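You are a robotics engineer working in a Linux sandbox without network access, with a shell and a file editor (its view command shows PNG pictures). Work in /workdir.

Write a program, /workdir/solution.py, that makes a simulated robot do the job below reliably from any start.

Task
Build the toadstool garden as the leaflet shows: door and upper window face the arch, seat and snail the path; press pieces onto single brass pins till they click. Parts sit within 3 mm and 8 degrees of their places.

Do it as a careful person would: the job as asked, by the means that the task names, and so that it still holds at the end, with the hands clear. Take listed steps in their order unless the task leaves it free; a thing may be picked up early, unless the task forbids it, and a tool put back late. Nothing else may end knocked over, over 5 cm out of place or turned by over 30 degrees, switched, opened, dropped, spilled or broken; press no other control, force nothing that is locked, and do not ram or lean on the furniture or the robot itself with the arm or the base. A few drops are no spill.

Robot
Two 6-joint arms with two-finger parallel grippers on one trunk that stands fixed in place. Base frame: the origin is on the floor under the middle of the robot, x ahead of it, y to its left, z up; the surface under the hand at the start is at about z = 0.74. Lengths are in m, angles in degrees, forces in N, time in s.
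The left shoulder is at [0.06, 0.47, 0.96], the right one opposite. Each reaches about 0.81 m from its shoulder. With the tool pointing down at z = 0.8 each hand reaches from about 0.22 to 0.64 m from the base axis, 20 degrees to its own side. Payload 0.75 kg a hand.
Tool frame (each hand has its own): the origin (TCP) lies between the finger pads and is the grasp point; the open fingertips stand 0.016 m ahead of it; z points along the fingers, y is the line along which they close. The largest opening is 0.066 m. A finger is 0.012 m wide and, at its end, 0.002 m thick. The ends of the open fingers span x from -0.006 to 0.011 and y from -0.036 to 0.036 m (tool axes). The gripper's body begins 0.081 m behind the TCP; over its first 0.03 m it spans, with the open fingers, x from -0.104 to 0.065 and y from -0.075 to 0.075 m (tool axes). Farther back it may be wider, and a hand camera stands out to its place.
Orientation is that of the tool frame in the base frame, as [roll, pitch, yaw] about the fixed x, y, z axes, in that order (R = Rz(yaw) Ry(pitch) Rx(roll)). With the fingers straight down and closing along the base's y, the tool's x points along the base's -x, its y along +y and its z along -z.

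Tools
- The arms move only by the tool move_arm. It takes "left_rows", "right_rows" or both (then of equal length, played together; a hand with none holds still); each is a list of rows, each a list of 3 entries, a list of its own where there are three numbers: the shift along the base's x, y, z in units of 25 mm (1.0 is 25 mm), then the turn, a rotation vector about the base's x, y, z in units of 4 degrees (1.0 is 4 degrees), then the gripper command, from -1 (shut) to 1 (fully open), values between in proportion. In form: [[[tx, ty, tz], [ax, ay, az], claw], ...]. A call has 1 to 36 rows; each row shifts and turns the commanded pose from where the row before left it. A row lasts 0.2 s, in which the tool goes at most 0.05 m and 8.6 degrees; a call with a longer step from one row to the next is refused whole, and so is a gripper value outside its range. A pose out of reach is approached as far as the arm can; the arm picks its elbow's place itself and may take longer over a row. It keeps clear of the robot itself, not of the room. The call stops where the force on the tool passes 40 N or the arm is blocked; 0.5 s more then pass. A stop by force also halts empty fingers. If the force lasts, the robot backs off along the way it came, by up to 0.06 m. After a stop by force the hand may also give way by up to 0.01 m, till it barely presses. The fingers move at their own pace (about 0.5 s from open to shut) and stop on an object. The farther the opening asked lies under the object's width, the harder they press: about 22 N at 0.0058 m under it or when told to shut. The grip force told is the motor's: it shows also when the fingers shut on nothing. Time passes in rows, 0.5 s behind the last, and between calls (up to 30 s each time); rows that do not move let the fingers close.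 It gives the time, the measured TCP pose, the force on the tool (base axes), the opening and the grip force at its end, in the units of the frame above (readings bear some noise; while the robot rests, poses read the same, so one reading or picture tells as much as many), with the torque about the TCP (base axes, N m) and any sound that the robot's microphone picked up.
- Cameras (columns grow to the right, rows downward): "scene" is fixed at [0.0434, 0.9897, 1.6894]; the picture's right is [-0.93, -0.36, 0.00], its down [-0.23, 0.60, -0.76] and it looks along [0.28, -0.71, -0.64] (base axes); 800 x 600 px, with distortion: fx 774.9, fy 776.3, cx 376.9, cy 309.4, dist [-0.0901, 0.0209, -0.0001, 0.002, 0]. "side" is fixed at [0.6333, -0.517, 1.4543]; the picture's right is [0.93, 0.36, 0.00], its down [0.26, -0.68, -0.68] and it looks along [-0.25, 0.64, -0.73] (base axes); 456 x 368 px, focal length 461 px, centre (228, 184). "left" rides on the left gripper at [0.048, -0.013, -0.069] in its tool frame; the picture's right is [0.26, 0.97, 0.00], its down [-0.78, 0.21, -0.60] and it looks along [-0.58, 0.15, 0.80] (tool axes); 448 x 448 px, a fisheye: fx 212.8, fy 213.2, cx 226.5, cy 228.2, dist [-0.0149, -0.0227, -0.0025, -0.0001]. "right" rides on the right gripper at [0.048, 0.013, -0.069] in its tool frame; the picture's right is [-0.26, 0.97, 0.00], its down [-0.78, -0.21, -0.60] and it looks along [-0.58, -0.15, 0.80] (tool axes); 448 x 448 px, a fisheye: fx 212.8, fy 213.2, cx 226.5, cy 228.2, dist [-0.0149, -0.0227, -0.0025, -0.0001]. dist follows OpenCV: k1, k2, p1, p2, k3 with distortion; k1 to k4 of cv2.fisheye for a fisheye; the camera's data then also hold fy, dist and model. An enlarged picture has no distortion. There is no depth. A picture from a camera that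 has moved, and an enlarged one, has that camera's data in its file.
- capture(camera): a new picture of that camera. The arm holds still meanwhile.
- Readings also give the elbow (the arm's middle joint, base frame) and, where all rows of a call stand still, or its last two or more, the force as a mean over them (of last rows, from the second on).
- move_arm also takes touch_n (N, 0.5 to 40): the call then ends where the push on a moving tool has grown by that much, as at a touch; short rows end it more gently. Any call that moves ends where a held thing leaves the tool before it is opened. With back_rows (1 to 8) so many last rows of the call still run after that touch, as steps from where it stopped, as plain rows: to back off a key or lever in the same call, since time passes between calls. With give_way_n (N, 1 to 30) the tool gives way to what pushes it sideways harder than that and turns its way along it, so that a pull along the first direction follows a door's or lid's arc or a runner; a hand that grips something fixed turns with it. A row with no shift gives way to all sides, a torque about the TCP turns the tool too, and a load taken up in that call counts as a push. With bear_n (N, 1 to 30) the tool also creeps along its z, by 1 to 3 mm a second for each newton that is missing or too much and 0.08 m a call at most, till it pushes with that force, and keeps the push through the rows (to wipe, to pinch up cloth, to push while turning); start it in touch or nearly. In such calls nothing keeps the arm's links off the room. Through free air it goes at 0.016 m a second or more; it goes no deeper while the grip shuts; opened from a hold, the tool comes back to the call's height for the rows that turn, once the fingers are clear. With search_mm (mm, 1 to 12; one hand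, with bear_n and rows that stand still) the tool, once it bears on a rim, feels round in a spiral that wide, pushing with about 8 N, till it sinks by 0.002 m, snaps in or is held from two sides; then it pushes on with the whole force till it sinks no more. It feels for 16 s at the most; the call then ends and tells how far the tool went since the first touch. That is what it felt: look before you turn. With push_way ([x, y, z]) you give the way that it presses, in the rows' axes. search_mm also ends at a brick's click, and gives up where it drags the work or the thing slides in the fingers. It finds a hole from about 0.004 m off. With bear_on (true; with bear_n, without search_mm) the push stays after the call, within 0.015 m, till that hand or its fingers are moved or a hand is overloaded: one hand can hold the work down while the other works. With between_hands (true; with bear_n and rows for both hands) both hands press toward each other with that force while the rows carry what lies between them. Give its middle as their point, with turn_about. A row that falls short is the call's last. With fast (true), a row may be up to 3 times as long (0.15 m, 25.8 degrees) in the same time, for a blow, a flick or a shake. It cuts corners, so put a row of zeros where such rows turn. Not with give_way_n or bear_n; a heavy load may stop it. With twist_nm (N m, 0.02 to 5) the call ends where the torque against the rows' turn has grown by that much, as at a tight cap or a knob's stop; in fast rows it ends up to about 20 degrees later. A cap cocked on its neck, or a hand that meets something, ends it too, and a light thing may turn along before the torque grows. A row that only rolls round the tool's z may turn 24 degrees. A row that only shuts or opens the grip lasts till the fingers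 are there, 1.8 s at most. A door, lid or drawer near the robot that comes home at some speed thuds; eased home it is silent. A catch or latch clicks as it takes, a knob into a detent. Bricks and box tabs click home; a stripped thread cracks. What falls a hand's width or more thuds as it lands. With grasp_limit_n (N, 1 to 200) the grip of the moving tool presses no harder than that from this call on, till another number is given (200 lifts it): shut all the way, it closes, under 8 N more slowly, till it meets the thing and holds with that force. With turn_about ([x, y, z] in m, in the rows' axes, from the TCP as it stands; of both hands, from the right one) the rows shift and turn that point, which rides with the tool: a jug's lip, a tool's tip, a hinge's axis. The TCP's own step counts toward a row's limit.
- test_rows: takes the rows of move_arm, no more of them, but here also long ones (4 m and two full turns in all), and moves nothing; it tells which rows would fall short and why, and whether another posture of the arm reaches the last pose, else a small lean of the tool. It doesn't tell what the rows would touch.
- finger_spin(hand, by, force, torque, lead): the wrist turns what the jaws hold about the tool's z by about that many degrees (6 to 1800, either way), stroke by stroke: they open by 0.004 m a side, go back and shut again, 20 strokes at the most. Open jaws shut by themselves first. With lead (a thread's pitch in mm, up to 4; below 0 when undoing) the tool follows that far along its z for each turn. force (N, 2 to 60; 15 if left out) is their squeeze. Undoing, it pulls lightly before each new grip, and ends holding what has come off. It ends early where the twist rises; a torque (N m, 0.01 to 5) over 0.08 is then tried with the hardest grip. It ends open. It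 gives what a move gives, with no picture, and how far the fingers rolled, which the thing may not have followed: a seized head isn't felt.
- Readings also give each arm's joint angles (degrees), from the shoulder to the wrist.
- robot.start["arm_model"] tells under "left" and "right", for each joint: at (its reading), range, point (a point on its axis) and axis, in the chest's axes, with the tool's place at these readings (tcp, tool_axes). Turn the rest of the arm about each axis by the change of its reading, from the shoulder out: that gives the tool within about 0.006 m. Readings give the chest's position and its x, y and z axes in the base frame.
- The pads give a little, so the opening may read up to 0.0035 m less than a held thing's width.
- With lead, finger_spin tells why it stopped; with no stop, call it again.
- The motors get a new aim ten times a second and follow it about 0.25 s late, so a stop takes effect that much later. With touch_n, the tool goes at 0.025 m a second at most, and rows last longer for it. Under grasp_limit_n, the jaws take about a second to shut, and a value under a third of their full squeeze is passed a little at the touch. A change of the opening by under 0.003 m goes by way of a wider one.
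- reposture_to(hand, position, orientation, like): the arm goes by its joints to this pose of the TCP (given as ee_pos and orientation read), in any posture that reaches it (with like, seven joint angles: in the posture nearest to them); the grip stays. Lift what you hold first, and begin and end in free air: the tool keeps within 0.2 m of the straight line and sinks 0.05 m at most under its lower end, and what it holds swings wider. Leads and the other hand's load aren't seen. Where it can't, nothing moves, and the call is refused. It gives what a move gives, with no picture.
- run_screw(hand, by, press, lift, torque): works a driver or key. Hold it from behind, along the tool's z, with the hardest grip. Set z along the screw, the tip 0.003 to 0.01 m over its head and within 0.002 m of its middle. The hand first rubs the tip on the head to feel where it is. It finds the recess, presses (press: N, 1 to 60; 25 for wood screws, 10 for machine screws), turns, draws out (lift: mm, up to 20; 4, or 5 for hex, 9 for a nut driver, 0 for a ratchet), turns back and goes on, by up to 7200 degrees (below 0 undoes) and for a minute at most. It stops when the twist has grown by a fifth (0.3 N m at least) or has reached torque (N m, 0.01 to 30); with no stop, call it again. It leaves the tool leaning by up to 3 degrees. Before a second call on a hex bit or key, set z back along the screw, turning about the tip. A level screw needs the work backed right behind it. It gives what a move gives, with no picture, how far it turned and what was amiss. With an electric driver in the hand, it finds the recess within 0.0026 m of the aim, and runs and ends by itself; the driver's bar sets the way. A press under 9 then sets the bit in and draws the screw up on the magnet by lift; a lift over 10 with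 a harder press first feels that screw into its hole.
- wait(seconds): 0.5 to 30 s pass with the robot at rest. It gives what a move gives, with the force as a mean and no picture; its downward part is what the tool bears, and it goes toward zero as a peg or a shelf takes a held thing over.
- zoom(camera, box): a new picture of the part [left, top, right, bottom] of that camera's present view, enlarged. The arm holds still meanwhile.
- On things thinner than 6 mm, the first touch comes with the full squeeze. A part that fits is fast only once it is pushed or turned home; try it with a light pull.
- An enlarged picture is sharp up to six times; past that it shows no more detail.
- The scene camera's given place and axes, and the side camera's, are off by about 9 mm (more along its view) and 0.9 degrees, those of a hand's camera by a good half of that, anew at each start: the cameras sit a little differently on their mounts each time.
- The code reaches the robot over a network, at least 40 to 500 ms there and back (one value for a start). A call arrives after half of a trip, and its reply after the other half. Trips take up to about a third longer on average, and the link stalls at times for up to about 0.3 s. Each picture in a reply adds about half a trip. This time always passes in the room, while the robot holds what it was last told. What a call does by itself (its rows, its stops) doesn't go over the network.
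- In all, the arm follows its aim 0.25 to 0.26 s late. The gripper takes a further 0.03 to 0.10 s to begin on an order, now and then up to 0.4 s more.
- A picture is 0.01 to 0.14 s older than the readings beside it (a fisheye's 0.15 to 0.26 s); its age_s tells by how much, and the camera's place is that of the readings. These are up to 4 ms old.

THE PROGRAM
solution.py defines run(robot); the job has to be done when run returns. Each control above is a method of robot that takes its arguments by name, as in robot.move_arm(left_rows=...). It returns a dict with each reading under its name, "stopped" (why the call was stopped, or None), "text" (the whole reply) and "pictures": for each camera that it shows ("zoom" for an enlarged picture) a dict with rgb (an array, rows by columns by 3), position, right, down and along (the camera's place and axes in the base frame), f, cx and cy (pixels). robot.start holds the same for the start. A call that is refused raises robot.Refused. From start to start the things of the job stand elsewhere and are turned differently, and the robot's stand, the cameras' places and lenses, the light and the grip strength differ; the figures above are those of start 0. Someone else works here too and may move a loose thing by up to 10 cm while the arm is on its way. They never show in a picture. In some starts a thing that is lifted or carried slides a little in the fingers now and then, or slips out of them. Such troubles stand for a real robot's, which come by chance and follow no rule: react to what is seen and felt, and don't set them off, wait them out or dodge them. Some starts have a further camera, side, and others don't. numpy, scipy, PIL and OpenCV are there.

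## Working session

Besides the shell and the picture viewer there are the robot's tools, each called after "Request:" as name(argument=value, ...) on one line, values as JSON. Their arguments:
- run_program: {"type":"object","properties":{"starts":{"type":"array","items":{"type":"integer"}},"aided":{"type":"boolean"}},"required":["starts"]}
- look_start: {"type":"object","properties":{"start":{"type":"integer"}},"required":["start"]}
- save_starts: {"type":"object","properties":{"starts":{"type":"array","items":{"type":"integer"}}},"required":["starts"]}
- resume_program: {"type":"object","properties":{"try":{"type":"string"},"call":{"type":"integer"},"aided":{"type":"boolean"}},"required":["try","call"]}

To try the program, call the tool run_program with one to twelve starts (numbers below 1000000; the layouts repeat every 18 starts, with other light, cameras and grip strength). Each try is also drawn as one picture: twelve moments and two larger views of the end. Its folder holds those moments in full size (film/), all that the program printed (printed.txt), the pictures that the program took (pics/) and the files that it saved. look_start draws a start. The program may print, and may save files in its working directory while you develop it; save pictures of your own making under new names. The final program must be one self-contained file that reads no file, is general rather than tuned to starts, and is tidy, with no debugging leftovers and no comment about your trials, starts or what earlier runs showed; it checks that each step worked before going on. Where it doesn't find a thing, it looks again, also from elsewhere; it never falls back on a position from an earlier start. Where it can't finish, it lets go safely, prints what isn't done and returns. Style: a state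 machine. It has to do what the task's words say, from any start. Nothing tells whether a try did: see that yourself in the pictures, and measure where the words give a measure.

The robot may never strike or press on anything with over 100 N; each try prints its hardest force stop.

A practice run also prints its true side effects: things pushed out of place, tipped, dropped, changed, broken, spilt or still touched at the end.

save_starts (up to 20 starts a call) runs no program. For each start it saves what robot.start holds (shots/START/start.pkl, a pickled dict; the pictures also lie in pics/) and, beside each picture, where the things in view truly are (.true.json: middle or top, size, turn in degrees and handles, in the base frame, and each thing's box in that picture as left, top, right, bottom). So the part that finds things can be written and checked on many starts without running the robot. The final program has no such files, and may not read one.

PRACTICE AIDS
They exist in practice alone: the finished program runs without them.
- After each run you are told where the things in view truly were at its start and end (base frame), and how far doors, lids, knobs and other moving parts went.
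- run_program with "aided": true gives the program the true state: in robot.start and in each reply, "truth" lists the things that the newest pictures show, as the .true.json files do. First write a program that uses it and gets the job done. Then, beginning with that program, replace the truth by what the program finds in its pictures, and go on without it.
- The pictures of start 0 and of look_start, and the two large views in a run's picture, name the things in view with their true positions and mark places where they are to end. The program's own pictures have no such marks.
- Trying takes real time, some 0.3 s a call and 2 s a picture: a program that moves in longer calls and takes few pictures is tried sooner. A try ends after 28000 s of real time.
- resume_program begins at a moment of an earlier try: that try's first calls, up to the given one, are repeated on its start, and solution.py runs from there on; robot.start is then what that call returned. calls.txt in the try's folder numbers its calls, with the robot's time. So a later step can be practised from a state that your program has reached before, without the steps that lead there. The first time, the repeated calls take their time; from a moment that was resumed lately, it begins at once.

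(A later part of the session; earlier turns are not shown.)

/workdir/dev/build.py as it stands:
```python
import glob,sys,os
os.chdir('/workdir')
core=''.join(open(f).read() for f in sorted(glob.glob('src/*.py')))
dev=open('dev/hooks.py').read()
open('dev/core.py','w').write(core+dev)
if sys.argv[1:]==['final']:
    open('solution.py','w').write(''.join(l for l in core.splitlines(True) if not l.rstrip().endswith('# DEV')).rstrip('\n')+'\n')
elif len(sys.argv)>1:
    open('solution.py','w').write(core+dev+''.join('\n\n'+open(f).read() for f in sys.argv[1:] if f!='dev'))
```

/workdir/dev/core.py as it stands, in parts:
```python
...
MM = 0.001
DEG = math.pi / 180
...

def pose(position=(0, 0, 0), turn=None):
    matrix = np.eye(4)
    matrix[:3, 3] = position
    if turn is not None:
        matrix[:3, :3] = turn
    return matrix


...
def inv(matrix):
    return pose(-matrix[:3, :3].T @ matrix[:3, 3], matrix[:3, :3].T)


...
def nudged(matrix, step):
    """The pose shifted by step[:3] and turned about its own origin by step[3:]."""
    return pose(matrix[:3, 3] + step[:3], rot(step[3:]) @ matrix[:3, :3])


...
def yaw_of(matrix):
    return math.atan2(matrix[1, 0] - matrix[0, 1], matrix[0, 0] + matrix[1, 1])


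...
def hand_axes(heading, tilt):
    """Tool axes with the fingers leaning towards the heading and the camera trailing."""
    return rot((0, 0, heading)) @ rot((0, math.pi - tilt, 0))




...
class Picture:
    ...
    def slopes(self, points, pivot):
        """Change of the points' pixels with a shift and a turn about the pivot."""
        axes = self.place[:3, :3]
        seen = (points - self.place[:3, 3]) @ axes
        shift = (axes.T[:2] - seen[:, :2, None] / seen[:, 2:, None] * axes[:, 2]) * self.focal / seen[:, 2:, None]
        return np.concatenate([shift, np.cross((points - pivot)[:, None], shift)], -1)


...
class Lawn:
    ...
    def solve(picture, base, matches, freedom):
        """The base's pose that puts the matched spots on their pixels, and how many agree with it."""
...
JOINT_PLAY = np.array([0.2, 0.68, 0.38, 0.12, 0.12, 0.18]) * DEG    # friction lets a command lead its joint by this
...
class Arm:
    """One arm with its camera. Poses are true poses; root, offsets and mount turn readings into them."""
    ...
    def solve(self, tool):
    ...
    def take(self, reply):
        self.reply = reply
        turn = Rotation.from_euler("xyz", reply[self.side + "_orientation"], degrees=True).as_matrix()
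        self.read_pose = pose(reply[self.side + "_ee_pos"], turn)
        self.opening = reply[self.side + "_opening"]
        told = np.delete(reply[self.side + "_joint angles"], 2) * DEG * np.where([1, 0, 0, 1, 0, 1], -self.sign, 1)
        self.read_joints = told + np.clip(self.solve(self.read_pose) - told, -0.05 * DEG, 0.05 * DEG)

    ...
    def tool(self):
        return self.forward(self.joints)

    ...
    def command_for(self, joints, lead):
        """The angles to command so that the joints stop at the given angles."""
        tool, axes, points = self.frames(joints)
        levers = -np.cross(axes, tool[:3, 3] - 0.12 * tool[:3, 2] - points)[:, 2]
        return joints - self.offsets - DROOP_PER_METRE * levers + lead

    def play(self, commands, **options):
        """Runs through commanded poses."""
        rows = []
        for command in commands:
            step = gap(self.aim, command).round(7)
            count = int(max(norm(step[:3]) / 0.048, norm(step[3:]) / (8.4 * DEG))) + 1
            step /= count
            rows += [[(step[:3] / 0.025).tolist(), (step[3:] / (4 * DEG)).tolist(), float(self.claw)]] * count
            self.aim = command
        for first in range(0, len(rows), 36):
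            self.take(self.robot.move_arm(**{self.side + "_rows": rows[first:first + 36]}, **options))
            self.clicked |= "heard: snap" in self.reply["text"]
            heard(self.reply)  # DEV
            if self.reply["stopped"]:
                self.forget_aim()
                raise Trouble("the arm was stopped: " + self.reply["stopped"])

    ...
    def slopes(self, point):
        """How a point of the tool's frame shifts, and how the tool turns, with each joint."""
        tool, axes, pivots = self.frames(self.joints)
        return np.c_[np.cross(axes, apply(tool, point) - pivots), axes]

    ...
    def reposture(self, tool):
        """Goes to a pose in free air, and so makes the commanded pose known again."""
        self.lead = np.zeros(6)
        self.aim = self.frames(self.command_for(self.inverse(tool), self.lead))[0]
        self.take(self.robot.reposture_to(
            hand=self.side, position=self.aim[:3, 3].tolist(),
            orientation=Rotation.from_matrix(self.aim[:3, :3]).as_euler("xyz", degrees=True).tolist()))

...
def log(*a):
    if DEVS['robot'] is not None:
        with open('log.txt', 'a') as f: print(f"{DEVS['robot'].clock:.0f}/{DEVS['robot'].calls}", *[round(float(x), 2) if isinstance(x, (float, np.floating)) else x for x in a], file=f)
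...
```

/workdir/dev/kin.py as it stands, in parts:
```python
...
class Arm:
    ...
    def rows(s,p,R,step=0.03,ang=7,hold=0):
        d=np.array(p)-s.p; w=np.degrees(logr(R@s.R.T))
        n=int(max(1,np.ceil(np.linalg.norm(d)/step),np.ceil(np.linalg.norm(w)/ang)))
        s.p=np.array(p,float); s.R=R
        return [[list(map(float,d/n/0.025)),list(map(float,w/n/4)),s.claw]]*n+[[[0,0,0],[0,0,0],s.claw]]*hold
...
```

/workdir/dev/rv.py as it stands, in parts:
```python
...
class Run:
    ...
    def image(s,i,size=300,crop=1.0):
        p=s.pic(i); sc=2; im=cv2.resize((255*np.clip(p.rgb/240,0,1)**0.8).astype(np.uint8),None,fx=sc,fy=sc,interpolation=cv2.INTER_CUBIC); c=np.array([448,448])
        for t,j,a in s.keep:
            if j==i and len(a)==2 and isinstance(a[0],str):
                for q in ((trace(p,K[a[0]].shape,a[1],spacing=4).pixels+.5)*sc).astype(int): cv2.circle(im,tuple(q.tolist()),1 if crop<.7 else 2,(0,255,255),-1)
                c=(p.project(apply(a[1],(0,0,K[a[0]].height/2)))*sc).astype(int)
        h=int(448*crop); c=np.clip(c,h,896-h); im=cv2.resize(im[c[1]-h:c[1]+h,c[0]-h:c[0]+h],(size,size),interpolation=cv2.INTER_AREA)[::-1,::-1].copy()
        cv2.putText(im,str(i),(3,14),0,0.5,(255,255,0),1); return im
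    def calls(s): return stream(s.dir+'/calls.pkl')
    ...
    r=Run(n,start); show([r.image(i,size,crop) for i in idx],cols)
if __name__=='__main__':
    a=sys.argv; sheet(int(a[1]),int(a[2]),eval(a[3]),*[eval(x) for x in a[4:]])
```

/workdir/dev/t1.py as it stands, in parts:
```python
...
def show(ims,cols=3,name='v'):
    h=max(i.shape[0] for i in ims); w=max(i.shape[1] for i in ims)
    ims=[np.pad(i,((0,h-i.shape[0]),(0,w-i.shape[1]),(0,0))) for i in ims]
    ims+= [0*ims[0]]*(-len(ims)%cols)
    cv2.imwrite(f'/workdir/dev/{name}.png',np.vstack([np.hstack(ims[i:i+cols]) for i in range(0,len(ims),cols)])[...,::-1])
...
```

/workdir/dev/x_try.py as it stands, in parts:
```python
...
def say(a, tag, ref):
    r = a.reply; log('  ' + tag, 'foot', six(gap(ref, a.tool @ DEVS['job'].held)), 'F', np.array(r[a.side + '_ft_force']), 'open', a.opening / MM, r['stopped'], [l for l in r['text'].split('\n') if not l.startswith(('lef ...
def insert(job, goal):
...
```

```bash
cd /workdir; grep -v "shot" runs/015_start32/log.txt | sed -n 4,36p | cut -c1-150; for s in 32 24 25; do grep -A14 "ITEM snail" runs/015_start$s/log.txt | grep "ITEM\|shut\|down\|look" | head -4 | cut -c1-150; done
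```

```text
194/85    marks lower storey 118.8 56.2 155
194/85 survey 19 [('roof', 623, 132, 2), ('uppe', 472, 106, -107), ('lowe', 322, 159, 155), ('tea ', 377, -290, 3), ('tree', 339, -23, 0), ('tree', 64
194/85 ITEM fence (55, -71, 0, 0) from [ 330.9 -223.8] right [ 0.  0. 17.] tilt 0.0 head -90.0 cost 1.28
204/87   look 0.96 [0.2 0.1 0.4 0.  0.  0. ]
206/88     steer [  0.1  -0.5 -10. ] [ 4.  -0.4 -8.7] -> [ 0.8  0.1 -0.2] [ 0.2 -0.3 -0.2]
207/89     steer [  0.8   0.1 -10. ] [ 2.8  1.9 -8.8] -> [0.3 0.9 0.8] [ 0.5 -0.6 -0.3]
208/90     steer [ 0.3  0.9 -8.8] [ -5.7  -1.1 -11.3] -> [-1.7 -1.  -1.2] [-0.2  0.1 -0.3]
209/91     steer [-1.7 -1.  -1.5] [-1.7 -1.  -1.4] -> [-0.3  0.4  0.1] [-0.1  0.1 -0.2]
210/92     steer [-0.3  0.4 -4.2] [ 0.1  0.7 -4.3] -> [-0.1 -0.5 -0.4] [-0.2  0.1 -0.2]
211/93     steer [-0.1 -0.5 -1.6] [4.6 0.3 0.4] -> [1.5 1.2 0.7] [ 0.2 -0.3 -0.2]
212/94     steer [1.5 1.2 0.7] [1.5 1.2 0.7] -> [0.8 0.5 0.9] [ 0.3 -0.4 -0.2]
212/94   down [-0.8 -0.4 -0.9 -0.3  0.4  0.2]
214/95   shut 46.1 47.6 [-0.1 -0.4 -0.8 -0.5  0.4  0.4]
219/98   held 0.93 252 [-0.1 -0.1 -0.1 -0.4  0.4 -0.2] 46.1
219/98   lawn [ 0.6  0.5  0.5  0.1 -0.1 -0. ]
221/100   held 0.92 252 [-0.   0.   0.   0.   0.1  0.1] 46.1
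221/100   lawn [-0.4 -0.4  0.1  0.  -0.  -0. ]
223/101     steer [-1.7  0.6 -1.5] [-3.7 -1.2  1.4] -> [-0.9 -1.2 -0.7] [ 0.3  0.  -0.1]
224/102     steer [-0.9 -1.2 -1.5] [ 1.8 -3.4 -0.2] -> [ 0.2 -0.5 -0.3] [ 0.3 -0.  -0.1]
225/103     steer [ 0.2 -0.5 -5.4] [ -1.6  -2.2 -12.1] -> [-0.4 -0.3 -0.3] [-0.2  0.7 -0.2]
226/104     steer [-0.4 -0.3 -2.8] [-0.8 -0.4 -3.7] -> [0.3 0.5 0.7] [-0.2  0.7 -0.2]
227/105     steer [0.3 0.5 0.7] [3.6 3.2 4. ] -> [2.2 1.8 1.8] [ 0.4 -0.1 -0.2]
228/106     steer [2.2 1.8 1.8] [2.3 1.7 1.8] -> [-0.7 -0.5 -0.6] [ 0.3  0.1 -0.2]
229/107     steer [-0.7 -0.5 -0.6] [-0.2  0.   1.9] -> [-0.8 -0.5 -0.7] [ 0.4 -0.  -0.1]
230/108     steer [-0.8 -0.5 -0.7] [-2.4  2.4  2. ] -> [-0.1 -0.  -0.8] [ 0.5 -0.2 -0.2]
230/108   over [ 0.1  0.  11.3 -0.5  0.2  0.2]
231/109     steer [-0.1 -0.  -3.3] [-3.  -2.8 -6.4] -> [-1.1 -1.  -1.6] [ 0.1  0.4 -0.2]
232/110     steer [-1.1 -1.  -4.3] [-0.6 -0.4 -4.9] -> [-0.5 -0.4 -1.6] [-0.1  0.5 -0.1]
233/111     steer [-0.5 -0.4 -4.2] [ 0.9 -0.9 -2.7] -> [-0.4 -0.2 -2.6] [-0.1  0.6 -0.1]
233/111   in [ 0.4  0.2  5.2  0.1 -0.6  0.1] False
234/112   press 3 [-0.2 -0.4  3.3  0.1 -0.6  0.1] False
235/113   press 6 [-0.7 -0.8  1.   0.1 -0.6  0.1] False
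236/114   press 9 [-0.2 -0.8 -0.3  0.2 -0.8  0.2] False
427/262 ITEM snail (100, 17, 0, 0) from [622.4 -97.5] right [ 2.9  0.  22. ] tilt 30.0 head 180.0 cost 2.3
431/264   look 0.65 [ 0.9 -0.  -0.1 -0.  -0.   0.2]
436/269   down [ 0.4 -0.4 -0.1  0.2  0.1 -0.8]
438/270   shut 10.9 8.8 [ 1.1  0.3 -0.1  0.3  0.2 -0.7]
484/302 ITEM snail (100, 17, 0, 0) from [372.3  67.4] right [ 2.9  0.  22. ] tilt 30.0 head 180.0 cost 3.36
487/304   look 0.62 [ 0.  -0.3 -0.3  0.  -0.   0.3]
493/309   down [ 1.3  0.  -0.1 -0.5  0.3  0.2]
494/310   shut 10.8 8.8 [ 1.4 -0.2 -0.2 -0.5  0.1  0.5]
504/381 ITEM snail (100, 17, 0, 0) from [ 418.8 -141.5] right [ 2.9  0.  22. ] tilt 10.0 head 180.0 cost 0.44
507/383   look 0.69 [ 0.4  0.2 -0.2 -0.  -0.  -1. ]
511/387   down [-0.9 -0.5  0.  -0.3 -0.1  0.7]
512/388   shut 10.9 8.8 [-0.2 -0.3 -0.  -0.1 -0.3  0.6]
```

```bash
cd /workdir && for s in 32 24 25; do grep "ITEM\|over\|  in \|SEATED\|CHECK\|RETRY\|press\|left \[" runs/015_start$s/log.txt | grep -v snail | cut -d' ' -f2- | cut -c1-120 | head -42; done | grep -v "^  left\|press 3" 
```

```text
ITEM fence (55, -71, 0, 0) from [ 330.9 -223.8] right [ 0.  0. 17.] tilt 0.0 head -90.0 cost 1.28
  over [ 0.1  0.  11.3 -0.5  0.2  0.2]
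  in [ 0.4  0.2  5.2  0.1 -0.6  0.1] False
  press 6 [-0.7 -0.8  1.   0.1 -0.6  0.1] False
  press 9 [-0.2 -0.8 -0.3  0.2 -0.8  0.2] False
 SEATED fence 0 [ 0.4 -0.2 -0.2  0.3 -1.   0.3] False
 CHECK fence 0.97 [ 0.1 -0.  -0.3  0.1  0.4  0. ]
ITEM fence (-55, -71, 0, 0) from [ 580.1 -325.1] right [18.  0. 17.] tilt 0.0 head 180.0 cost 1.84
  over [ 0.  -0.1 11.2 -0.9  0.7 -0.3]
  in [-0.1  0.1  0.7  0.   0.  -0.4] False
 SEATED fence 0 [-0.3 -0.3  0.7  0.4 -0.3 -0.4] False
 CHECK fence 0.96 [-0.3 -0.3  0.7 -0.1  0.3 -0.3]
ITEM fence (106, -36, 0, 90) from [ 313.2 -155.6] right [18.  0. 17.] tilt 0.0 head 0.0 cost 2.48
  over [ 0.3 -0.  11.3 -0.3  0.4  0.2]
  in [ 1.   0.2  7.4 -0.3  0.3  0.1] False
  RETRY
  over [ 0.  -0.2 10.5 -0.4  0.4  0. ]
  in [-0.5 -0.4 -0.1 -0.  -0.2  0. ] False
 SEATED fence 1 [-0.5 -0.1 -0.   0.1  0.   0. ] False
 CHECK fence 0.99 [-0.4 -0.   0.3  0.4  0.  -0. ]
ITEM fence (-106, -36, 0, 90) from [ 295.3 -357.5] right [18.  0. 17.] tilt 20.0 head 180.0 cost 5.71
  over [-0.1  0.1 10.8 -1.4  0.6 -0.6]
  in [-0.4  0.4  1.6 -1.4  0.7 -0.4] False
 SEATED fence 0 [-0.1  0.5  1.3 -1.2 -0.3 -0.7] False
 CHECK fence 0.96 [ 0.   0.6  1.   0.1  0.2 -0.3]
ITEM arch (0, -71, 0, 0) from [ 524.  -252.1] right [-14.   0.  24.] tilt 10.0 head 180.0 cost 0.69
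  over [-0.2  0.1 10.8  0.2  0.1 -0. ]
  in [ 0.3  0.3  7.5  0.3 -0.  -0.2] False
  RETRY
  over [ 0.2 -0.2  9.5 -0.6 -0.   0.2]
  in [ 0.3  0.4  1.1 -0.7 -0.   0.2] False
 SEATED arch 1 [-0.4 -0.1  0.7 -0.9  0.5 -0.2] False
ITEM fence (55, -71, 0, 0) from [361.2   9.5] left [18.  0. 17.] tilt 10.0 head 180.0 cost 1.2
  over [-0.2  0.1 10.7  0.6  0.1  0.5]
  in [ 0.4 -0.5  6.8  0.6  0.   0.5] False
  RETRY
  over [-0.2  0.1  9.4 -0.6 -0.1  0. ]
  in [ 0.3 -0.1  0.5 -0.5  0.   0.1] False
 SEATED fence 1 [-0.3  0.6 -0.5 -0.1 -0.2  0.2] False
 CHECK fence 0.99 [-0.4  0.5 -0.8 -0.   0.1 -0.1]
ITEM fence (106, -36, 0, 90) from [ 340.5 -151.1] right [ 0.  0. 17.] tilt 10.0 head -90.0 cost 1.33
  over [-0.   0.1 10.3 -0.7  0.5 -0. ]
  in [ 1.5  1.4  9.9 -0.4  0.1 -0.2] False
  RETRY
  over [ 0.1  0.  10.6 -0.5  0.2 -0.5]
  in [-0.4  0.2  0.3  0.2 -0.5 -0.3] False
 SEATED fence 1 [-0.4  0.1  0.4  0.2 -0.6 -0.2] False
 CHECK fence 0.98 [-0.5 -0.1  0.4 -0.4  0.1 -0.3]
ITEM fence aside from [ 407.4 -165.5] right [-18.   0.  17.] tilt 10.0 head 180.0 cost 1.7
ITEM fence (-106, -36, 0, 90) from [306.3   1.4] left [ 0.  0. 17.] tilt 0.0 head 90.0 cost 1.29
  over [-0.  -0.2 10.6  0.9  0.9 -0.1]
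  in [ 0.2 -0.1  0.2  0.7  0.5 -0.1] False
 SEATED fence 0 [ 0.3 -0.2  0.3  0.7  0.5 -0.1] False
 CHECK fence 0.94 [ 0.3 -0.2  0.5  0.3  0.1 -0.2]
ITEM fence aside from [646.2  44.3] left [18.  0. 17.] tilt 46.0 head -156.0 cost 8.59
ITEM fence (-55, -71, 0, 0) from [305.8  -0.9] left [-18.   0.  17.] tilt 10.0 head 180.0 cost 1.44
  over [ 0.1 -0.  10.9  0.4  0.6  0.2]
  in [-0.   0.4  0.4  0.2  0.5  0.5] False
 SEATED fence 0 [-0.3  0.4  0.4  0.2  0.5  0.3] False
 CHECK fence 0.96 [-0.3  0.3  0.3 -0.1  0.2  0.3]
ITEM arch (0, -71, 0, 0) from [ 491.4 -126.5] right [14.  0. 24.] tilt 30.0 head 0.0 cost 2.0
  over [-0.3 -0.2  9.3 -0.4  0.4 -0.7]
  in [-0.1 -0.2  0.2  0.2 -0.2 -0.6] False
ITEM fence (55, -71, 0, 0) from [ 301.2 -214.6] right [18.  0. 17.] tilt 10.0 head 0.0 cost 1.52
  over [-0.  -0.2 10.4 -0.  -0.1  0.4]
  in [-0.5 -0.4  0.2 -0.2 -0.1  0.3] False
 SEATED fence 0 [-0.5 -0.4  0.1 -0.2 -0.1  0.1] False
 CHECK fence 0.98 [-0.5 -0.4  0.3 -0.2  0.3  0.1]
ITEM fence (106, -36, 0, 90) from [ 461.3 -246.4] right [ 0.  0. 17.] tilt 0.0 head -90.0 cost 2.79
  over [ 0.1  0.1 10.5 -0.3  0.2 -0.2]
  in [-0.2  0.1 -0.3  0.1 -0.2 -0.3] False
 SEATED fence 0 [-0.2 -0.4  0.1 -0.1 -0.  -0.2] False
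 CHECK fence 0.97 [-0.2 -0.5  0.7 -0.3  0.3 -0.2]
ITEM fence (-55, -71, 0, 0) from [600.2 -86.6] right [18.  0. 17.] tilt 30.0 head 180.0 cost 4.23
  over [ 0.2 -0.1 10.3  0.9 -0.4 -0.7]
  in [-0.4  0.3  7.9  0.7 -0.1 -0.5] False
  RETRY
  over [-0.2  0.2 11.1 -0.1 -0.3 -0.2]
  in [ 0.2  0.7  8.5  0.7 -0.4 -0.3] False
  RETRY
  over [-0.4 -0.  11.1 -0.6 -0.3 -0.4]
  in [ 0.6  2.3  9.7  0.5 -0.8 -0.9] False
  RETRY
  over [ 0.3  0.1 10.4  0.3  0.2 -0.3]
  in [ 0.1  1.8 10.1  0.7 -0.1 -0.6] False
  RETRY
  over [ 0.2  0.3 10.6  0.7 -0.2 -0.2]
  in [-0.   0.8  1.6  1.1 -0.5 -0.2] False
 SEATED fence 4 [-0.8 -0.6  1.4  1.  -0.9  0.3] False
 CHECK fence 0.97 [-0.4 -0.8  0.8 -0.3  0.1 -0.6]
ITEM fence aside from [ 600.1 -177.1] right [ 0.  0. 17.] tilt 20.0 head -90.0 cost 5.55
ITEM fence (-106, -36, 0, 90) from [279.9 -25.1] left [ 0.  0. 17.] tilt 20.0 head -90.0 cost 3.33
  over [-0.4  0.1 10.7  0.2 -0.   0.3]
  in [ 0.1 -0.1  0.2  0.3  0.3  0.3] False
 SEATED fence 0 [ 0.2  0.2 -0.   0.3  0.1 -0.2] False
 CHECK fence 0.95 [ 0.1 -0.  -0.2  0.7 -0.  -0.3]
```

```bash
cd /workdir/dev && cat > sv.py <<'EOF'
from rv import *
def replay(n,s):
    r=Run(n,s); A=r.A; aim={}; out={'left':[],'right':[]}
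    for name,kw,rep in r.calls():
        if name=='reposture_to':
            side=kw['hand']; aim[side]=pose(kw['position'],Rotation.from_euler('xyz',kw['orientation'],degrees=True).as_matrix()); rows=None
        elif name=='move_arm':
            side='left' if 'left_rows' in kw else 'right'; rows=kw[side+'_rows']; path=[]
            for t,w,c in rows: aim[side]=nudged(aim[side],np.r_[np.array(t)*0.025,np.array(w)*4*DEG]); path.append(A[side].solve(aim[side]))
        else: continue
        a=A[side]; a.take(rep)
        out[side].append(dict(c=a.solve(aim[side]),q=a.read_joints,turn=rows is None or any(any(w) for t,w,c in rows),n=len(rows or []),t=rep['clock'],path=path if rows else None,
            droop=a.command_for(a.joints,0)-a.read_joints,open=a.opening,F=rep[side+'_ft_force'],z=a.tool[2,3],stopped=rep['stopped'],claw=rows[-1][2] if rows else 1))
    return out,r
if __name__=='__main__':
    o,r=replay(15,32); L=o['right']; np.set_printoptions(precision=2,suppress=True,linewidth=200,sign=' ',floatmode='fixed')
    for p,x in zip(L,L[1:]):
        if 200<x['t']<236: print(f"{x['t']:.1f}",'T' if x['turn'] else 's',x['n'],'dc',((x['c']-p['c'])/DEG)[:5],'dq',((x['q']-p['q'])/DEG)[:5],'e',((x['c']-x['q']-x['droop'])/DEG)[:5])
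EOF
python sv.py
```

```text
204.4 T 11 dc [ 24.06  23.66   7.59   0.16 -27.41] dq [ 23.96  22.84   7.70   0.10 -27.80] e [ 0.12  0.56  0.28  0.19  0.30]
205.9 s 1 dc [-0.47  1.56 -0.40 -0.04 -1.17] dq [-0.03  1.52  0.00  0.10 -1.00] e [-0.31  0.60 -0.14  0.05  0.13]
207.0 s 1 dc [-0.07  1.68 -0.63 -0.03 -1.06] dq [-0.14  1.78 -0.20 -0.01 -1.07] e [-0.25  0.51 -0.58  0.03  0.15]
207.9 s 1 dc [ 0.47  1.05  1.32 -0.06 -2.36] dq [-0.00  1.00  0.30  0.01 -2.33] e [ 0.23  0.56  0.43 -0.05  0.11]
209.0 s 1 dc [ 0.07 -0.02  0.46 -0.01 -0.44] dq [-0.00  0.04  0.41 -0.03 -0.37] e [ 0.30  0.50  0.47 -0.03  0.04]
210.0 s 1 dc [ 0.07  0.72 -0.10 -0.02 -0.62] dq [ 0.10  0.57  0.03  0.03 -0.73] e [ 0.27  0.64  0.33 -0.08  0.15]
211.0 s 1 dc [-0.44  0.38 -0.86  0.01  0.47] dq [-0.02  0.35  0.03 -0.01  0.24] e [-0.16  0.67 -0.56 -0.06  0.38]
212.0 s 1 dc [-0.03  0.14 -0.48  0.01  0.34] dq [ 0.00  0.22 -0.37  0.01  0.29] e [-0.19  0.59 -0.67 -0.06  0.43]
213.8 s 1 dc [ 0.00  0.00  0.00  0.00  0.00] dq [ 0.01  0.07 -0.18 -0.20  0.17] e [-0.19  0.52 -0.49  0.14  0.26]
215.2 T 3 dc [ 0.02 -3.16 -0.11  0.04  1.90] dq [ 0.03 -2.10 -0.22  0.05  2.13] e [-0.21 -0.55 -0.36  0.13  0.03]
219.3 T 16 dc [ -0.29  13.83 -31.85   0.79  18.83] dq [ -0.27  12.71 -31.62   0.96  18.67] e [-0.23  0.84 -0.43 -0.05  0.19]
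221.1 T 2 dc [ 0.61  0.90 -0.63 -1.06 -0.58] dq [ 0.13  1.08 -0.78 -1.09  0.00] e [ 0.25  0.66 -0.29 -0.02 -0.39]
222.8 s 1 dc [ 0.19 -0.73  1.08 -0.01 -0.34] dq [ 0.23  0.05  0.08 -0.03 -0.35] e [ 0.21 -0.12  0.71 -0.00 -0.38]
223.8 s 1 dc [-0.44 -0.16  0.35 -0.00 -0.20] dq [ 0.02 -0.06  0.38  0.00 -0.25] e [-0.25 -0.22  0.68 -0.00 -0.34]
224.8 s 1 dc [-0.06  0.79  1.23 -0.04 -2.02] dq [-0.04  0.02  1.12 -0.07 -2.00] e [-0.27  0.54  0.78  0.03 -0.35]
225.8 s 1 dc [ 0.03  0.26  0.36 -0.01 -0.61] dq [-0.01  0.20  0.40 -0.01 -0.60] e [-0.23  0.59  0.74  0.03 -0.36]
226.8 s 1 dc [-0.01  0.37 -1.62  0.03  1.25] dq [ 0.01  0.35 -0.40  0.09  0.98] e [-0.26  0.61 -0.48 -0.03 -0.09]
227.9 s 1 dc [-0.04  0.29 -0.97  0.01  0.67] dq [-0.01  0.27 -1.07 -0.06  0.66] e [-0.29  0.64 -0.37  0.04 -0.09]
228.9 s 1 dc [ 0.02 -0.22 -0.01  0.00  0.23] dq [-0.00  0.09 -0.19 -0.01  0.24] e [-0.27  0.34 -0.19  0.05 -0.10]
229.9 s 1 dc [ 0.39 -0.23 -0.01  0.00  0.25] dq [-0.01  0.00 -0.02  0.06  0.24] e [ 0.13  0.10 -0.19 -0.00 -0.08]
230.9 s 1 dc [ 0.00 -0.04  1.51 -0.03 -1.47] dq [ 0.04 -0.05  0.48 -0.10 -1.12] e [ 0.09  0.11  0.85  0.06 -0.43]
231.9 s 1 dc [ 0.02  0.39  0.35 -0.02 -0.74] dq [-0.04  0.02  0.57  0.08 -0.80] e [ 0.15  0.48  0.62 -0.03 -0.37]
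233.0 s 1 dc [-0.16  0.30  0.05 -0.01 -0.35] dq [ 0.01  0.08  0.23 -0.08 -0.40] e [-0.02  0.70  0.44  0.04 -0.31]
234.1 T 1 dc [-0.05 -0.05  0.31 -0.11  0.10] dq [ 0.01  0.07  0.31  0.00 -0.37] e [-0.07  0.58  0.44 -0.08  0.16]
235.1 T 1 dc [ 0.01  0.40  0.49 -0.01 -0.39] dq [-0.01  0.13  0.28  0.00 -0.43] e [-0.06  0.85  0.65 -0.08  0.20]
```

```bash
cd /workdir && grep -v "shot\|steer" runs/015_start24/log.txt | sed -n '/ITEM arch/,$p' | head -26 | cut -c1-140; ls runs/015_start24/film | head -20
```

```text
442/268 ITEM arch (0, -71, 0, 0) from [ 491.4 -126.5] right [14.  0. 24.] tilt 30.0 head 0.0 cost 2.0
448/270   look 0.83 [ 0.4  0.2 -0.1 -0.   0.  -0.2]
455/277   down [-0.1  1.1  0.6 -0.2 -0.2  0.6]
456/278   shut 10.0 11.4 [-0.8  0.8 -0.5 -0.3 -0.1  0.7]
461/281   held 0.84 166 [ 0.3 -0.3  0.1  0.1 -0.2 -0.1] 10.0
461/281   lawn [ 0.3  0.3 -0.1 -0.  -0.   0. ]
464/283   held 0.81 163 [ 0.  -0.   0.1 -0.1  0.1  0.1] 10.0
464/283   lawn [-0.2  0.  -0.1 -0.   0.  -0.1]
474/292   over [-0.3 -0.2  9.3 -0.4  0.4 -0.7]
478/296   in [-0.1 -0.2  0.2  0.2 -0.2 -0.6] False
479/297   press 3 [-0.1  0.   0.3  0.3 -0.3 -0.5] False
480/299   held 0.72 164 [ 0.   0.  -0.1  0.2  0.1 -0.2] 10.0
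480/299   lawn [ 0.4 -0.2  0.1 -0.  -0.   0. ]
480/299  SEATED arch 0 [-0.3  0.1  0.2  0.2 -0.5 -0.5] False
484/301   left [-1.1 -0.2 -4.5 -0.4  0.5  0.2]
484/302   lawn [-0.2  0.3  0.3  0.1 -0.  -0. ]
484/302  CHECK arch 0.78 [-0.4  0.  -0.   0.2  0.  -0.2]
484/302 ITEM snail (100, 17, 0, 0) from [372.3  67.4] right [ 2.9  0.  22. ] tilt 30.0 head 180.0 cost 3.36
487/304   look 0.62 [ 0.  -0.3 -0.3  0.  -0.   0.3]
493/309   down [ 1.3  0.  -0.1 -0.5  0.3  0.2]
494/310   shut 10.8 8.8 [ 1.4 -0.2 -0.2 -0.5  0.1  0.5]
496/311 TROUBLE the fingers missed the snail
566/348 survey 14 [('roof', 629, 255, -1), ('uppe', 520, 315, -103), ('lowe', 390, 242, -59), ('tea ', 424, 318, 0), ('tree', 360, 155, 6), 
570/349 ITEM snail (100, 17, 0, 0) from [372.3  67. ] right [ 2.9  0.  22. ] tilt 30.0 head 180.0 cost 3.38
575/351   look 0.71 [ 1.9  0.9  0.1 -0.  -0.   0.1]
584/359   down [ 0.   0.3 -0.2 -0.4  0.3  0.9]
00_0s.png
01_40s.png
02_66s.png
03_112s.png
04_175s.png
05_250s.png
06_316s.png
07_442s.png
08_611s.png
09_801s.png
10_891s.png
11_1037s.png
```

```bash
cd /workdir/dev && cat > sv2.py <<'EOF'
from sv import *
def seqs(L):
    out=[];cur=[]
    for i,x in enumerate(L):
        free=x['claw']>-0.99 or x['z']>0.78
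        if x['turn'] or x['n']!=1 or not free or (i and x['claw']!=L[i-1]['claw']):
            if len(cur)>3: out.append(cur)
            cur=[x]
        else: cur.append(x)
    return out
def sim(p,S,j,b,kind):
    r=[]
    for s,bias in zip(S,b):
        pd=0
        for u,x in zip(s,s[1:]):
            e=(x['c'][j]-u['q'][j]-x['droop'][j])/DEG-bias; dq=(x['q'][j]-u['q'][j])/DEG; e0=(u['c'][j]-u['q'][j]-u['droop'][j])/DEG-bias
            ex=lambda e:e-np.clip(e,-p[0],p[0])
            if kind==0: m=ex(e)
            if kind==1: m0=ex(e0)*p[2]; m=m0+(1-p[1])*ex(e-m0)
            if kind==2: m0=e0*p[2]; m=m0+ex(e-m0); m+=p[1]*(e-m)
            r.append(m-dq)
    return np.array(r)
if __name__=='__main__':
  for st in (32,24,25):
    o,r=replay(15,st)
    for side in o:
        S=seqs(o[side]); n=sum(len(s)-1 for s in S)
        if n<30: continue
        for j in (0,1,2,4):
            line=f'{st} {side[0]} n={n} j{j}'
            for kind in (0,1,2):
                f=lambda v:np.r_[sim(v[:3],S,j,v[4:]+v[3],kind),v[4:]*0.2,v[1:3]*0.02]
                s=least_squares(f,np.r_[JOINT_PLAY[j]/DEG,0.1,0.1,0,np.zeros(len(S))],loss='soft_l1',f_scale=0.1)
                line+=f' | {s.x[:4].round(2)} b{s.x[4:].std():.2f} rms {np.sqrt(np.mean(s.fun[:n]**2)):.3f}'
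            print(line)
EOF
python sv2.py
```

```text
32 r n=146 j0 | [ 0.28 -0.   -0.   -0.14] b0.07 rms 0.030 | [ 0.29 -0.08  0.31 -0.14] b0.07 rms 0.030 | [ 0.28  0.01  0.06 -0.14] b0.07 rms 0.029
32 r n=146 j1 | [ 0.82 -0.   -0.    0.11] b0.24 rms 0.065 | [0.74 0.07 0.52 0.14] b0.24 rms 0.062 | [0.72 0.03 0.03 0.23] b0.24 rms 0.064
32 r n=146 j2 | [ 0.57  0.    0.   -0.13] b0.33 rms 0.110 | [ 0.5   0.1   0.4  -0.13] b0.35 rms 0.103 | [ 0.61  0.06  0.08 -0.13] b0.33 rms 0.103
32 r n=146 j4 | [ 0.15  0.   -0.    0.04] b0.28 rms 0.107 | [0.12 0.04 0.62 0.05] b0.29 rms 0.103 | [0.23 0.33 0.41 0.04] b0.28 rms 0.104
24 l n=65 j0 | [ 0.31 -0.   -0.    0.04] b0.04 rms 0.023 | [0.3  0.02 0.12 0.04] b0.04 rms 0.023 | [0.31 0.01 0.03 0.04] b0.04 rms 0.022
24 l n=65 j1 | [ 3.28  0.   -0.   -2.25] b0.18 rms 0.074 | [ 0.37  0.08 -0.01  0.61] b0.18 rms 0.070 | [ 0.38 -0.    0.03  0.64] b0.18 rms 0.074
24 l n=65 j2 | [ 0.49  0.    0.   -0.21] b0.30 rms 0.096 | [ 0.4   0.14  0.49 -0.2 ] b0.28 rms 0.079 | [ 0.57  0.11  0.08 -0.23] b0.29 rms 0.087
24 l n=65 j4 | [ 0.12  0.   -0.    0.01] b0.23 rms 0.135 | [ 0.05  0.1  -3.34  0.05] b0.27 rms 0.105 | [0.21 0.44 0.51 0.01] b0.24 rms 0.133
24 r n=87 j0 | [ 0.33 -0.   -0.   -0.04] b0.07 rms 0.031 | [ 0.34 -0.11  0.16 -0.04] b0.07 rms 0.030 | [ 0.34  0.02  0.04 -0.04] b0.07 rms 0.031
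24 r n=87 j1 | [ 0.91 -0.   -0.   -0.12] b0.09 rms 0.061 | [0.59 0.08 0.52 0.14] b0.09 rms 0.056 | [0.75 0.05 0.02 0.08] b0.09 rms 0.060
24 r n=87 j2 | [ 0.56 -0.    0.    0.06] b0.16 rms 0.128 | [0.44 0.17 0.72 0.1 ] b0.16 rms 0.103 | [0.58 0.03 0.15 0.07] b0.16 rms 0.115
24 r n=87 j4 | [ 0.15 -0.   -0.   -0.09] b0.15 rms 0.088 | [ 0.09  0.09  0.3  -0.08] b0.14 rms 0.080 | [ 0.26  0.38  0.28 -0.09] b0.14 rms 0.087
25 r n=202 j0 | [ 0.32 -0.   -0.    0.03] b0.08 rms 0.031 | [ 0.33 -0.06  0.36  0.04] b0.08 rms 0.031 | [0.33 0.01 0.02 0.04] b0.09 rms 0.031
25 r n=202 j1 | [ 0.84 -0.   -0.   -0.21] b0.13 rms 0.066 | [ 1.41  0.06  0.7  -0.82] b0.14 rms 0.063 | [ 0.83 -0.02  0.06 -0.21] b0.14 rms 0.064
25 r n=202 j2 | [ 0.49 -0.    0.    0.11] b0.17 rms 0.119 | [0.4  0.12 0.27 0.12] b0.16 rms 0.116 | [0.59 0.14 0.08 0.12] b0.17 rms 0.110
25 r n=202 j4 | [ 0.15  0.    0.   -0.03] b0.20 rms 0.109 | [ 0.1   0.06 -0.38 -0.02] b0.20 rms 0.102 | [ 0.54  0.66 -0.27 -0.03] b0.21 rms 0.101
```

```bash
cd /workdir && cat > dev/x_jit.py <<'EOF'
def plain_run(robot):
    np.set_printoptions(precision=2)
    a = Arm(robot, 'right'); T = pose((0.43, -0.15, 0.86), hand_axes(40 * DEG, 10 * DEG)); a.reposture(T)
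    def step(j, deg, extra=0, parts=1):
        d = np.linalg.inv(a.slopes(np.zeros(3)))[:3]     # joints per shift
        s = np.linalg.solve(d[:, :3].T, np.eye(3)[j] * deg * DEG); q0 = a.read_joints; A = a.aim
        a.play([pose(s * k / parts) @ A for k in range(1, parts + 1)] + [pose(s) @ A] * extra); return (a.read_joints - q0)[[j, 4]] / DEG
    for j in (2, 1):
        step(j, -3); step(j, 3)
        for deg in (0.2, 0.5, 1.5, -1.5, -0.2, -0.5, -1.5, 2.5):
            log(j, deg, np.array([step(j, deg)] + [step(j, 0) for _ in range(3)] + [step(j, 0, 10)]).T.ravel())
        for extra in (0, 3, 7):
            log(j, 'extra', extra, np.array([step(j, d, extra) for d in (0.3, 0.3, 0.1, 0.6, 0.1, 0.1, -1.5, -0.3, -0.1, -0.6, -0.1, 2.0)]).T[0])
        log(j, 'slow', np.array([step(j, d, 0, 5) for d in (0.3, 0.3, 0.1, 0.6, 0.1, 0.1, -1.5, -0.3, -0.1, -0.6, -0.1, 2.0)]).T[0])
EOF
python dev/build.py dev/x_jit.py
```

```text
(no output)
```

Request:
run_program(starts=[32])

```text
start 32: the program ran to its end; ended at 284 s after 181 calls; force stops 0; side effects: none; picture: runs/016_start32/film.png
truly, at the start (base frame, m): garden base middle [0.482, -0.088, 0.753], turned -90.0 degrees; picket fence middle [0.309, -0.157, 0.755], turned 32.0 degrees; picket fence middle [0.291, -0.359, 0.755], turned -83.0 degrees; picket fence middle [0.327, -0.225, 0.755], turned 164.0 degrees; picket fence middle [0.576, -0.327, 0.755], turned 103.0 degrees; rose arch middle [0.52, -0.254, 0.768], turned -53.0 degrees; blue garden seat middle [0.448, -0.258, 0.755], turned 83.0 degrees; orange snail middle [0.621, -0.096, 0.756], turned -125.0 degrees; battery tea light middle [0.373, -0.292, 0.757], turned -99.0 degrees; lower cottage storey middle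 [0.318, 0.158, 0.763], turned 153.0 degrees; upper cottage storey middle [0.468, 0.104, 0.767], turned -108.0 degrees; red cottage roof middle [0.619, 0.131, 0.771], turned -90.0 degrees; stone well middle [0.628, -0.148, 0.75], turned 74.0 degrees; tiny yellow toadstool middle [0.607, -0.233, 0.758], turned -94.0 degrees; tiny purple toadstool middle [0.296, -0.105, 0.758], turned -156.0 degrees; tiny orange toadstool middle [0.289, -0.299, 0.758], turned 145.0 degrees
truly, at the end (base frame, m): garden base middle [0.482, -0.088, 0.753], turned -90.0 degrees; picket fence middle [0.309, -0.157, 0.755], turned 32.0 degrees; picket fence middle [0.291, -0.359, 0.755], turned -83.0 degrees; picket fence middle [0.327, -0.225, 0.755], turned 164.0 degrees; picket fence middle [0.576, -0.327, 0.755], turned 103.0 degrees; rose arch middle [0.52, -0.254, 0.768], turned -53.0 degrees; blue garden seat middle [0.448, -0.258, 0.755], turned 83.0 degrees; orange snail middle [0.621, -0.096, 0.756], turned -125.0 degrees; battery tea light middle [0.373, -0.292, 0.757], turned -99.0 degrees; lower cottage storey middle [0.318, 0.158, 0.763], turned 153.0 degrees; upper cottage storey middle [0.468, 0.104, 0.767], turned -108.0 degrees; red cottage roof middle [0.619, 0.131, 0.771], turned -90.0 degrees; stone well middle [0.628, -0.148, 0.75], turned 74.0 degrees; tiny yellow toadstool middle [0.607, -0.233, 0.758], turned -94.0 degrees; tiny purple toadstool middle [0.296, -0.105, 0.758], turned -156.0 degrees; tiny orange toadstool middle [0.289, -0.299, 0.758], turned 145.0 degrees
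cpu 4 shots 0
```

```bash
cd /workdir && cat runs/016_start32/log.txt
```

```text
11/8 2 0.2 [ 0.14  0.07  0.06  0.05  0.01 -0.28 -0.01 -0.06 -0.03  0.02]
18/13 2 0.5 [ 0.46  0.03  0.07  0.    0.07 -0.45 -0.05 -0.03  0.08 -0.08]
25/18 2 1.5 [ 1.13  0.25  0.05  0.    0.05 -1.35 -0.15  0.    0.   -0.06]
32/23 2 -1.5 [-0.62 -0.05  0.01 -0.05 -0.15  1.31  0.03 -0.09  0.1   0.03]
39/28 2 -0.2 [-0.02 -0.08  0.   -0.05 -0.14  0.09  0.06  0.03 -0.02  0.05]
46/33 2 -0.5 [-0.17 -0.05  0.   -0.06 -0.07  0.39  0.04 -0.08  0.04 -0.04]
53/38 2 -1.5 [-1.43 -0.04 -0.   -0.1  -0.1   1.59  0.01  0.    0.04 -0.04]
60/43 2 2.5 [ 1.68  0.1   0.02  0.    0.1  -2.3   0.   -0.1   0.1  -0.1 ]
72/55 2 extra 0 [ 0.29  0.04  0.12  0.74  0.1   0.1  -0.4  -0.38 -0.03 -0.68 -0.07  1.  ]
92/67 2 extra 3 [ 0.22  0.13  0.1   0.67  0.13  0.18 -0.41 -0.38 -0.23 -0.37 -0.15  0.88]
121/79 2 extra 7 [ 0.28  0.3   0.13  0.76  0.02  0.08 -0.53 -0.19 -0.15 -0.93 -0.06  1.06]
142/91 2 slow [ 0.24  0.26  0.11  0.62  0.07  0.1  -0.65 -0.3  -0.25 -0.24 -0.17  0.91]
152/98 1 0.2 [ 0.21  0.04  0.05  0.05 -0.02 -0.27 -0.03  0.    0.07 -0.07]
159/103 1 0.5 [ 0.49  0.01 -0.    0.01  0.01 -0.44 -0.06  0.   -0.01 -0.09]
166/108 1 1.5 [ 1.44  0.04  0.02  0.    0.06 -1.27 -0.01 -0.01 -0.01 -0.03]
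173/113 1 -1.5 [-0.1  -0.11 -0.01 -0.02 -0.07  1.13  0.1   0.01  0.03 -0.04]
180/118 1 -0.2 [ 0.01 -0.05 -0.02  0.01 -0.08  0.3  -0.1   0.05  0.04  0.  ]
187/123 1 -0.5 [-0.42 -0.    0.   -0.   -0.03  0.6   0.    0.03  0.06 -0.08]
194/128 1 -1.5 [-1.28 -0.05  0.   -0.05 -0.08  1.54  0.03  0.   -0.09  0.1 ]
201/133 1 2.5 [ 1.19  0.16  0.02  0.    0.01 -2.31 -0.09  0.    0.   -0.01]
213/145 1 extra 0 [ 0.19  0.31  0.    0.66  0.11  0.08 -0.1  -0.26 -0.12 -0.67 -0.08  0.54]
233/157 1 extra 3 [ 0.51  0.12  0.07  0.74  0.09  0.1  -0.15 -0.3  -0.05 -0.62 -0.16  0.61]
262/169 1 extra 7 [ 0.33  0.35  0.22  0.39  0.26  0.04 -0.22 -0.28 -0.02 -0.54 -0.1   0.62]
284/181 1 slow [ 0.21  0.26  0.27  0.45  0.03  0.18 -0.09 -0.23 -0.07 -0.56 -0.18  0.55]
```

```bash
cd /workdir/dev; grep "survey\|TROUBLE\|shut\|down" ../runs/015_start24/log.txt | sed -n '/TROUBLE/,$p' | cut -c1-100 | head -30; python - <<'EOF'
from rv import *
r=Run(15,24)
for t,i,a in r.keep:
    if t=='survey': print(i,a[1][:2,3]/MM,yaw_of(a[1])/DEG)
L=[i for t,i,a in r.keep if t=='look' and a[0]=='snail']; print(L)
show([r.image(i,330) for i in L[:4]],4)
EOF
```

```text
496/311 TROUBLE the fingers missed the snail
566/348 survey 14 [('roof', 629, 255, -1), ('uppe', 520, 315, -103), ('lowe', 390, 242, -59), ('tea 
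584/359   down [ 0.   0.3 -0.2 -0.4  0.3  0.9]
585/360   shut 10.8 8.8 [ 0.2  0.1 -0.2 -0.5  0.2  0.9]
587/361 TROUBLE the fingers missed the snail
656/398 survey 14 [('roof', 629, 255, -1), ('uppe', 520, 315, -103), ('lowe', 390, 242, -59), ('tea 
672/406   down [-0.5 -0.3  0.5  0.1 -0.3 -0.8]
673/407   shut 10.8 8.8 [-1.2 -0.3  0.1  0.1 -0.1 -0.8]
675/408 TROUBLE the fingers missed the snail
745/445 survey 14 [('roof', 629, 255, -1), ('uppe', 520, 315, -103), ('lowe', 390, 242, -59), ('tea 
760/454   down [-0.7 -0.7 -0.7 -0.2 -0.1  0.4]
762/455   shut 10.8 8.8 [ 0.1 -0.4 -1.1  0.1 -0.4  0.2]
763/456 TROUBLE the fingers missed the snail
833/493 survey 14 [('roof', 629, 255, -1), ('uppe', 520, 315, -103), ('lowe', 390, 242, -59), ('tea 
851/503   down [ 0.1  0.8  0.4 -0.7  0.2  0.1]
852/504   shut 10.8 8.8 [ 0.1  0.7 -0.  -0.7  0.2  0.2]
854/505 TROUBLE the fingers missed the snail
923/542 survey 14 [('roof', 629, 255, -1), ('uppe', 520, 315, -103), ('lowe', 390, 242, -59), ('tea 
940/551   down [-0.2 -0.4 -1.1 -0.2  0.1  0.1]
941/552   shut 10.8 8.8 [-0.3 -1.4 -1.6 -0.5  0.1  0.3]
943/553 TROUBLE the fingers missed the snail
1012/590 survey 14 [('roof', 629, 255, -1), ('uppe', 520, 315, -103), ('lowe', 390, 242, -59), ('tea
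1028/599   down [-0.5  0.1 -0.3 -0.7  0.1  0.3]
1030/600   shut 10.8 8.8 [-0.5 -0.3 -0.4 -0.7  0.2  0.3]
1032/601 TROUBLE the fingers missed the snail
39 [488.14  57.51] -90.30088159891558
89 [489.71  58.63] -90.62281333128884
108 [490.78  59.44] -90.85464608070512
127 [491.02  59.69] -90.94120852193923
146 [491.22  59.66] -90.91578432737381
166 [491.4   59.85] -90.92173377939629
185 [491.53  59.45] -90.9281259017579
[71, 90, 109, 128, 147, 148, 167, 186]
```

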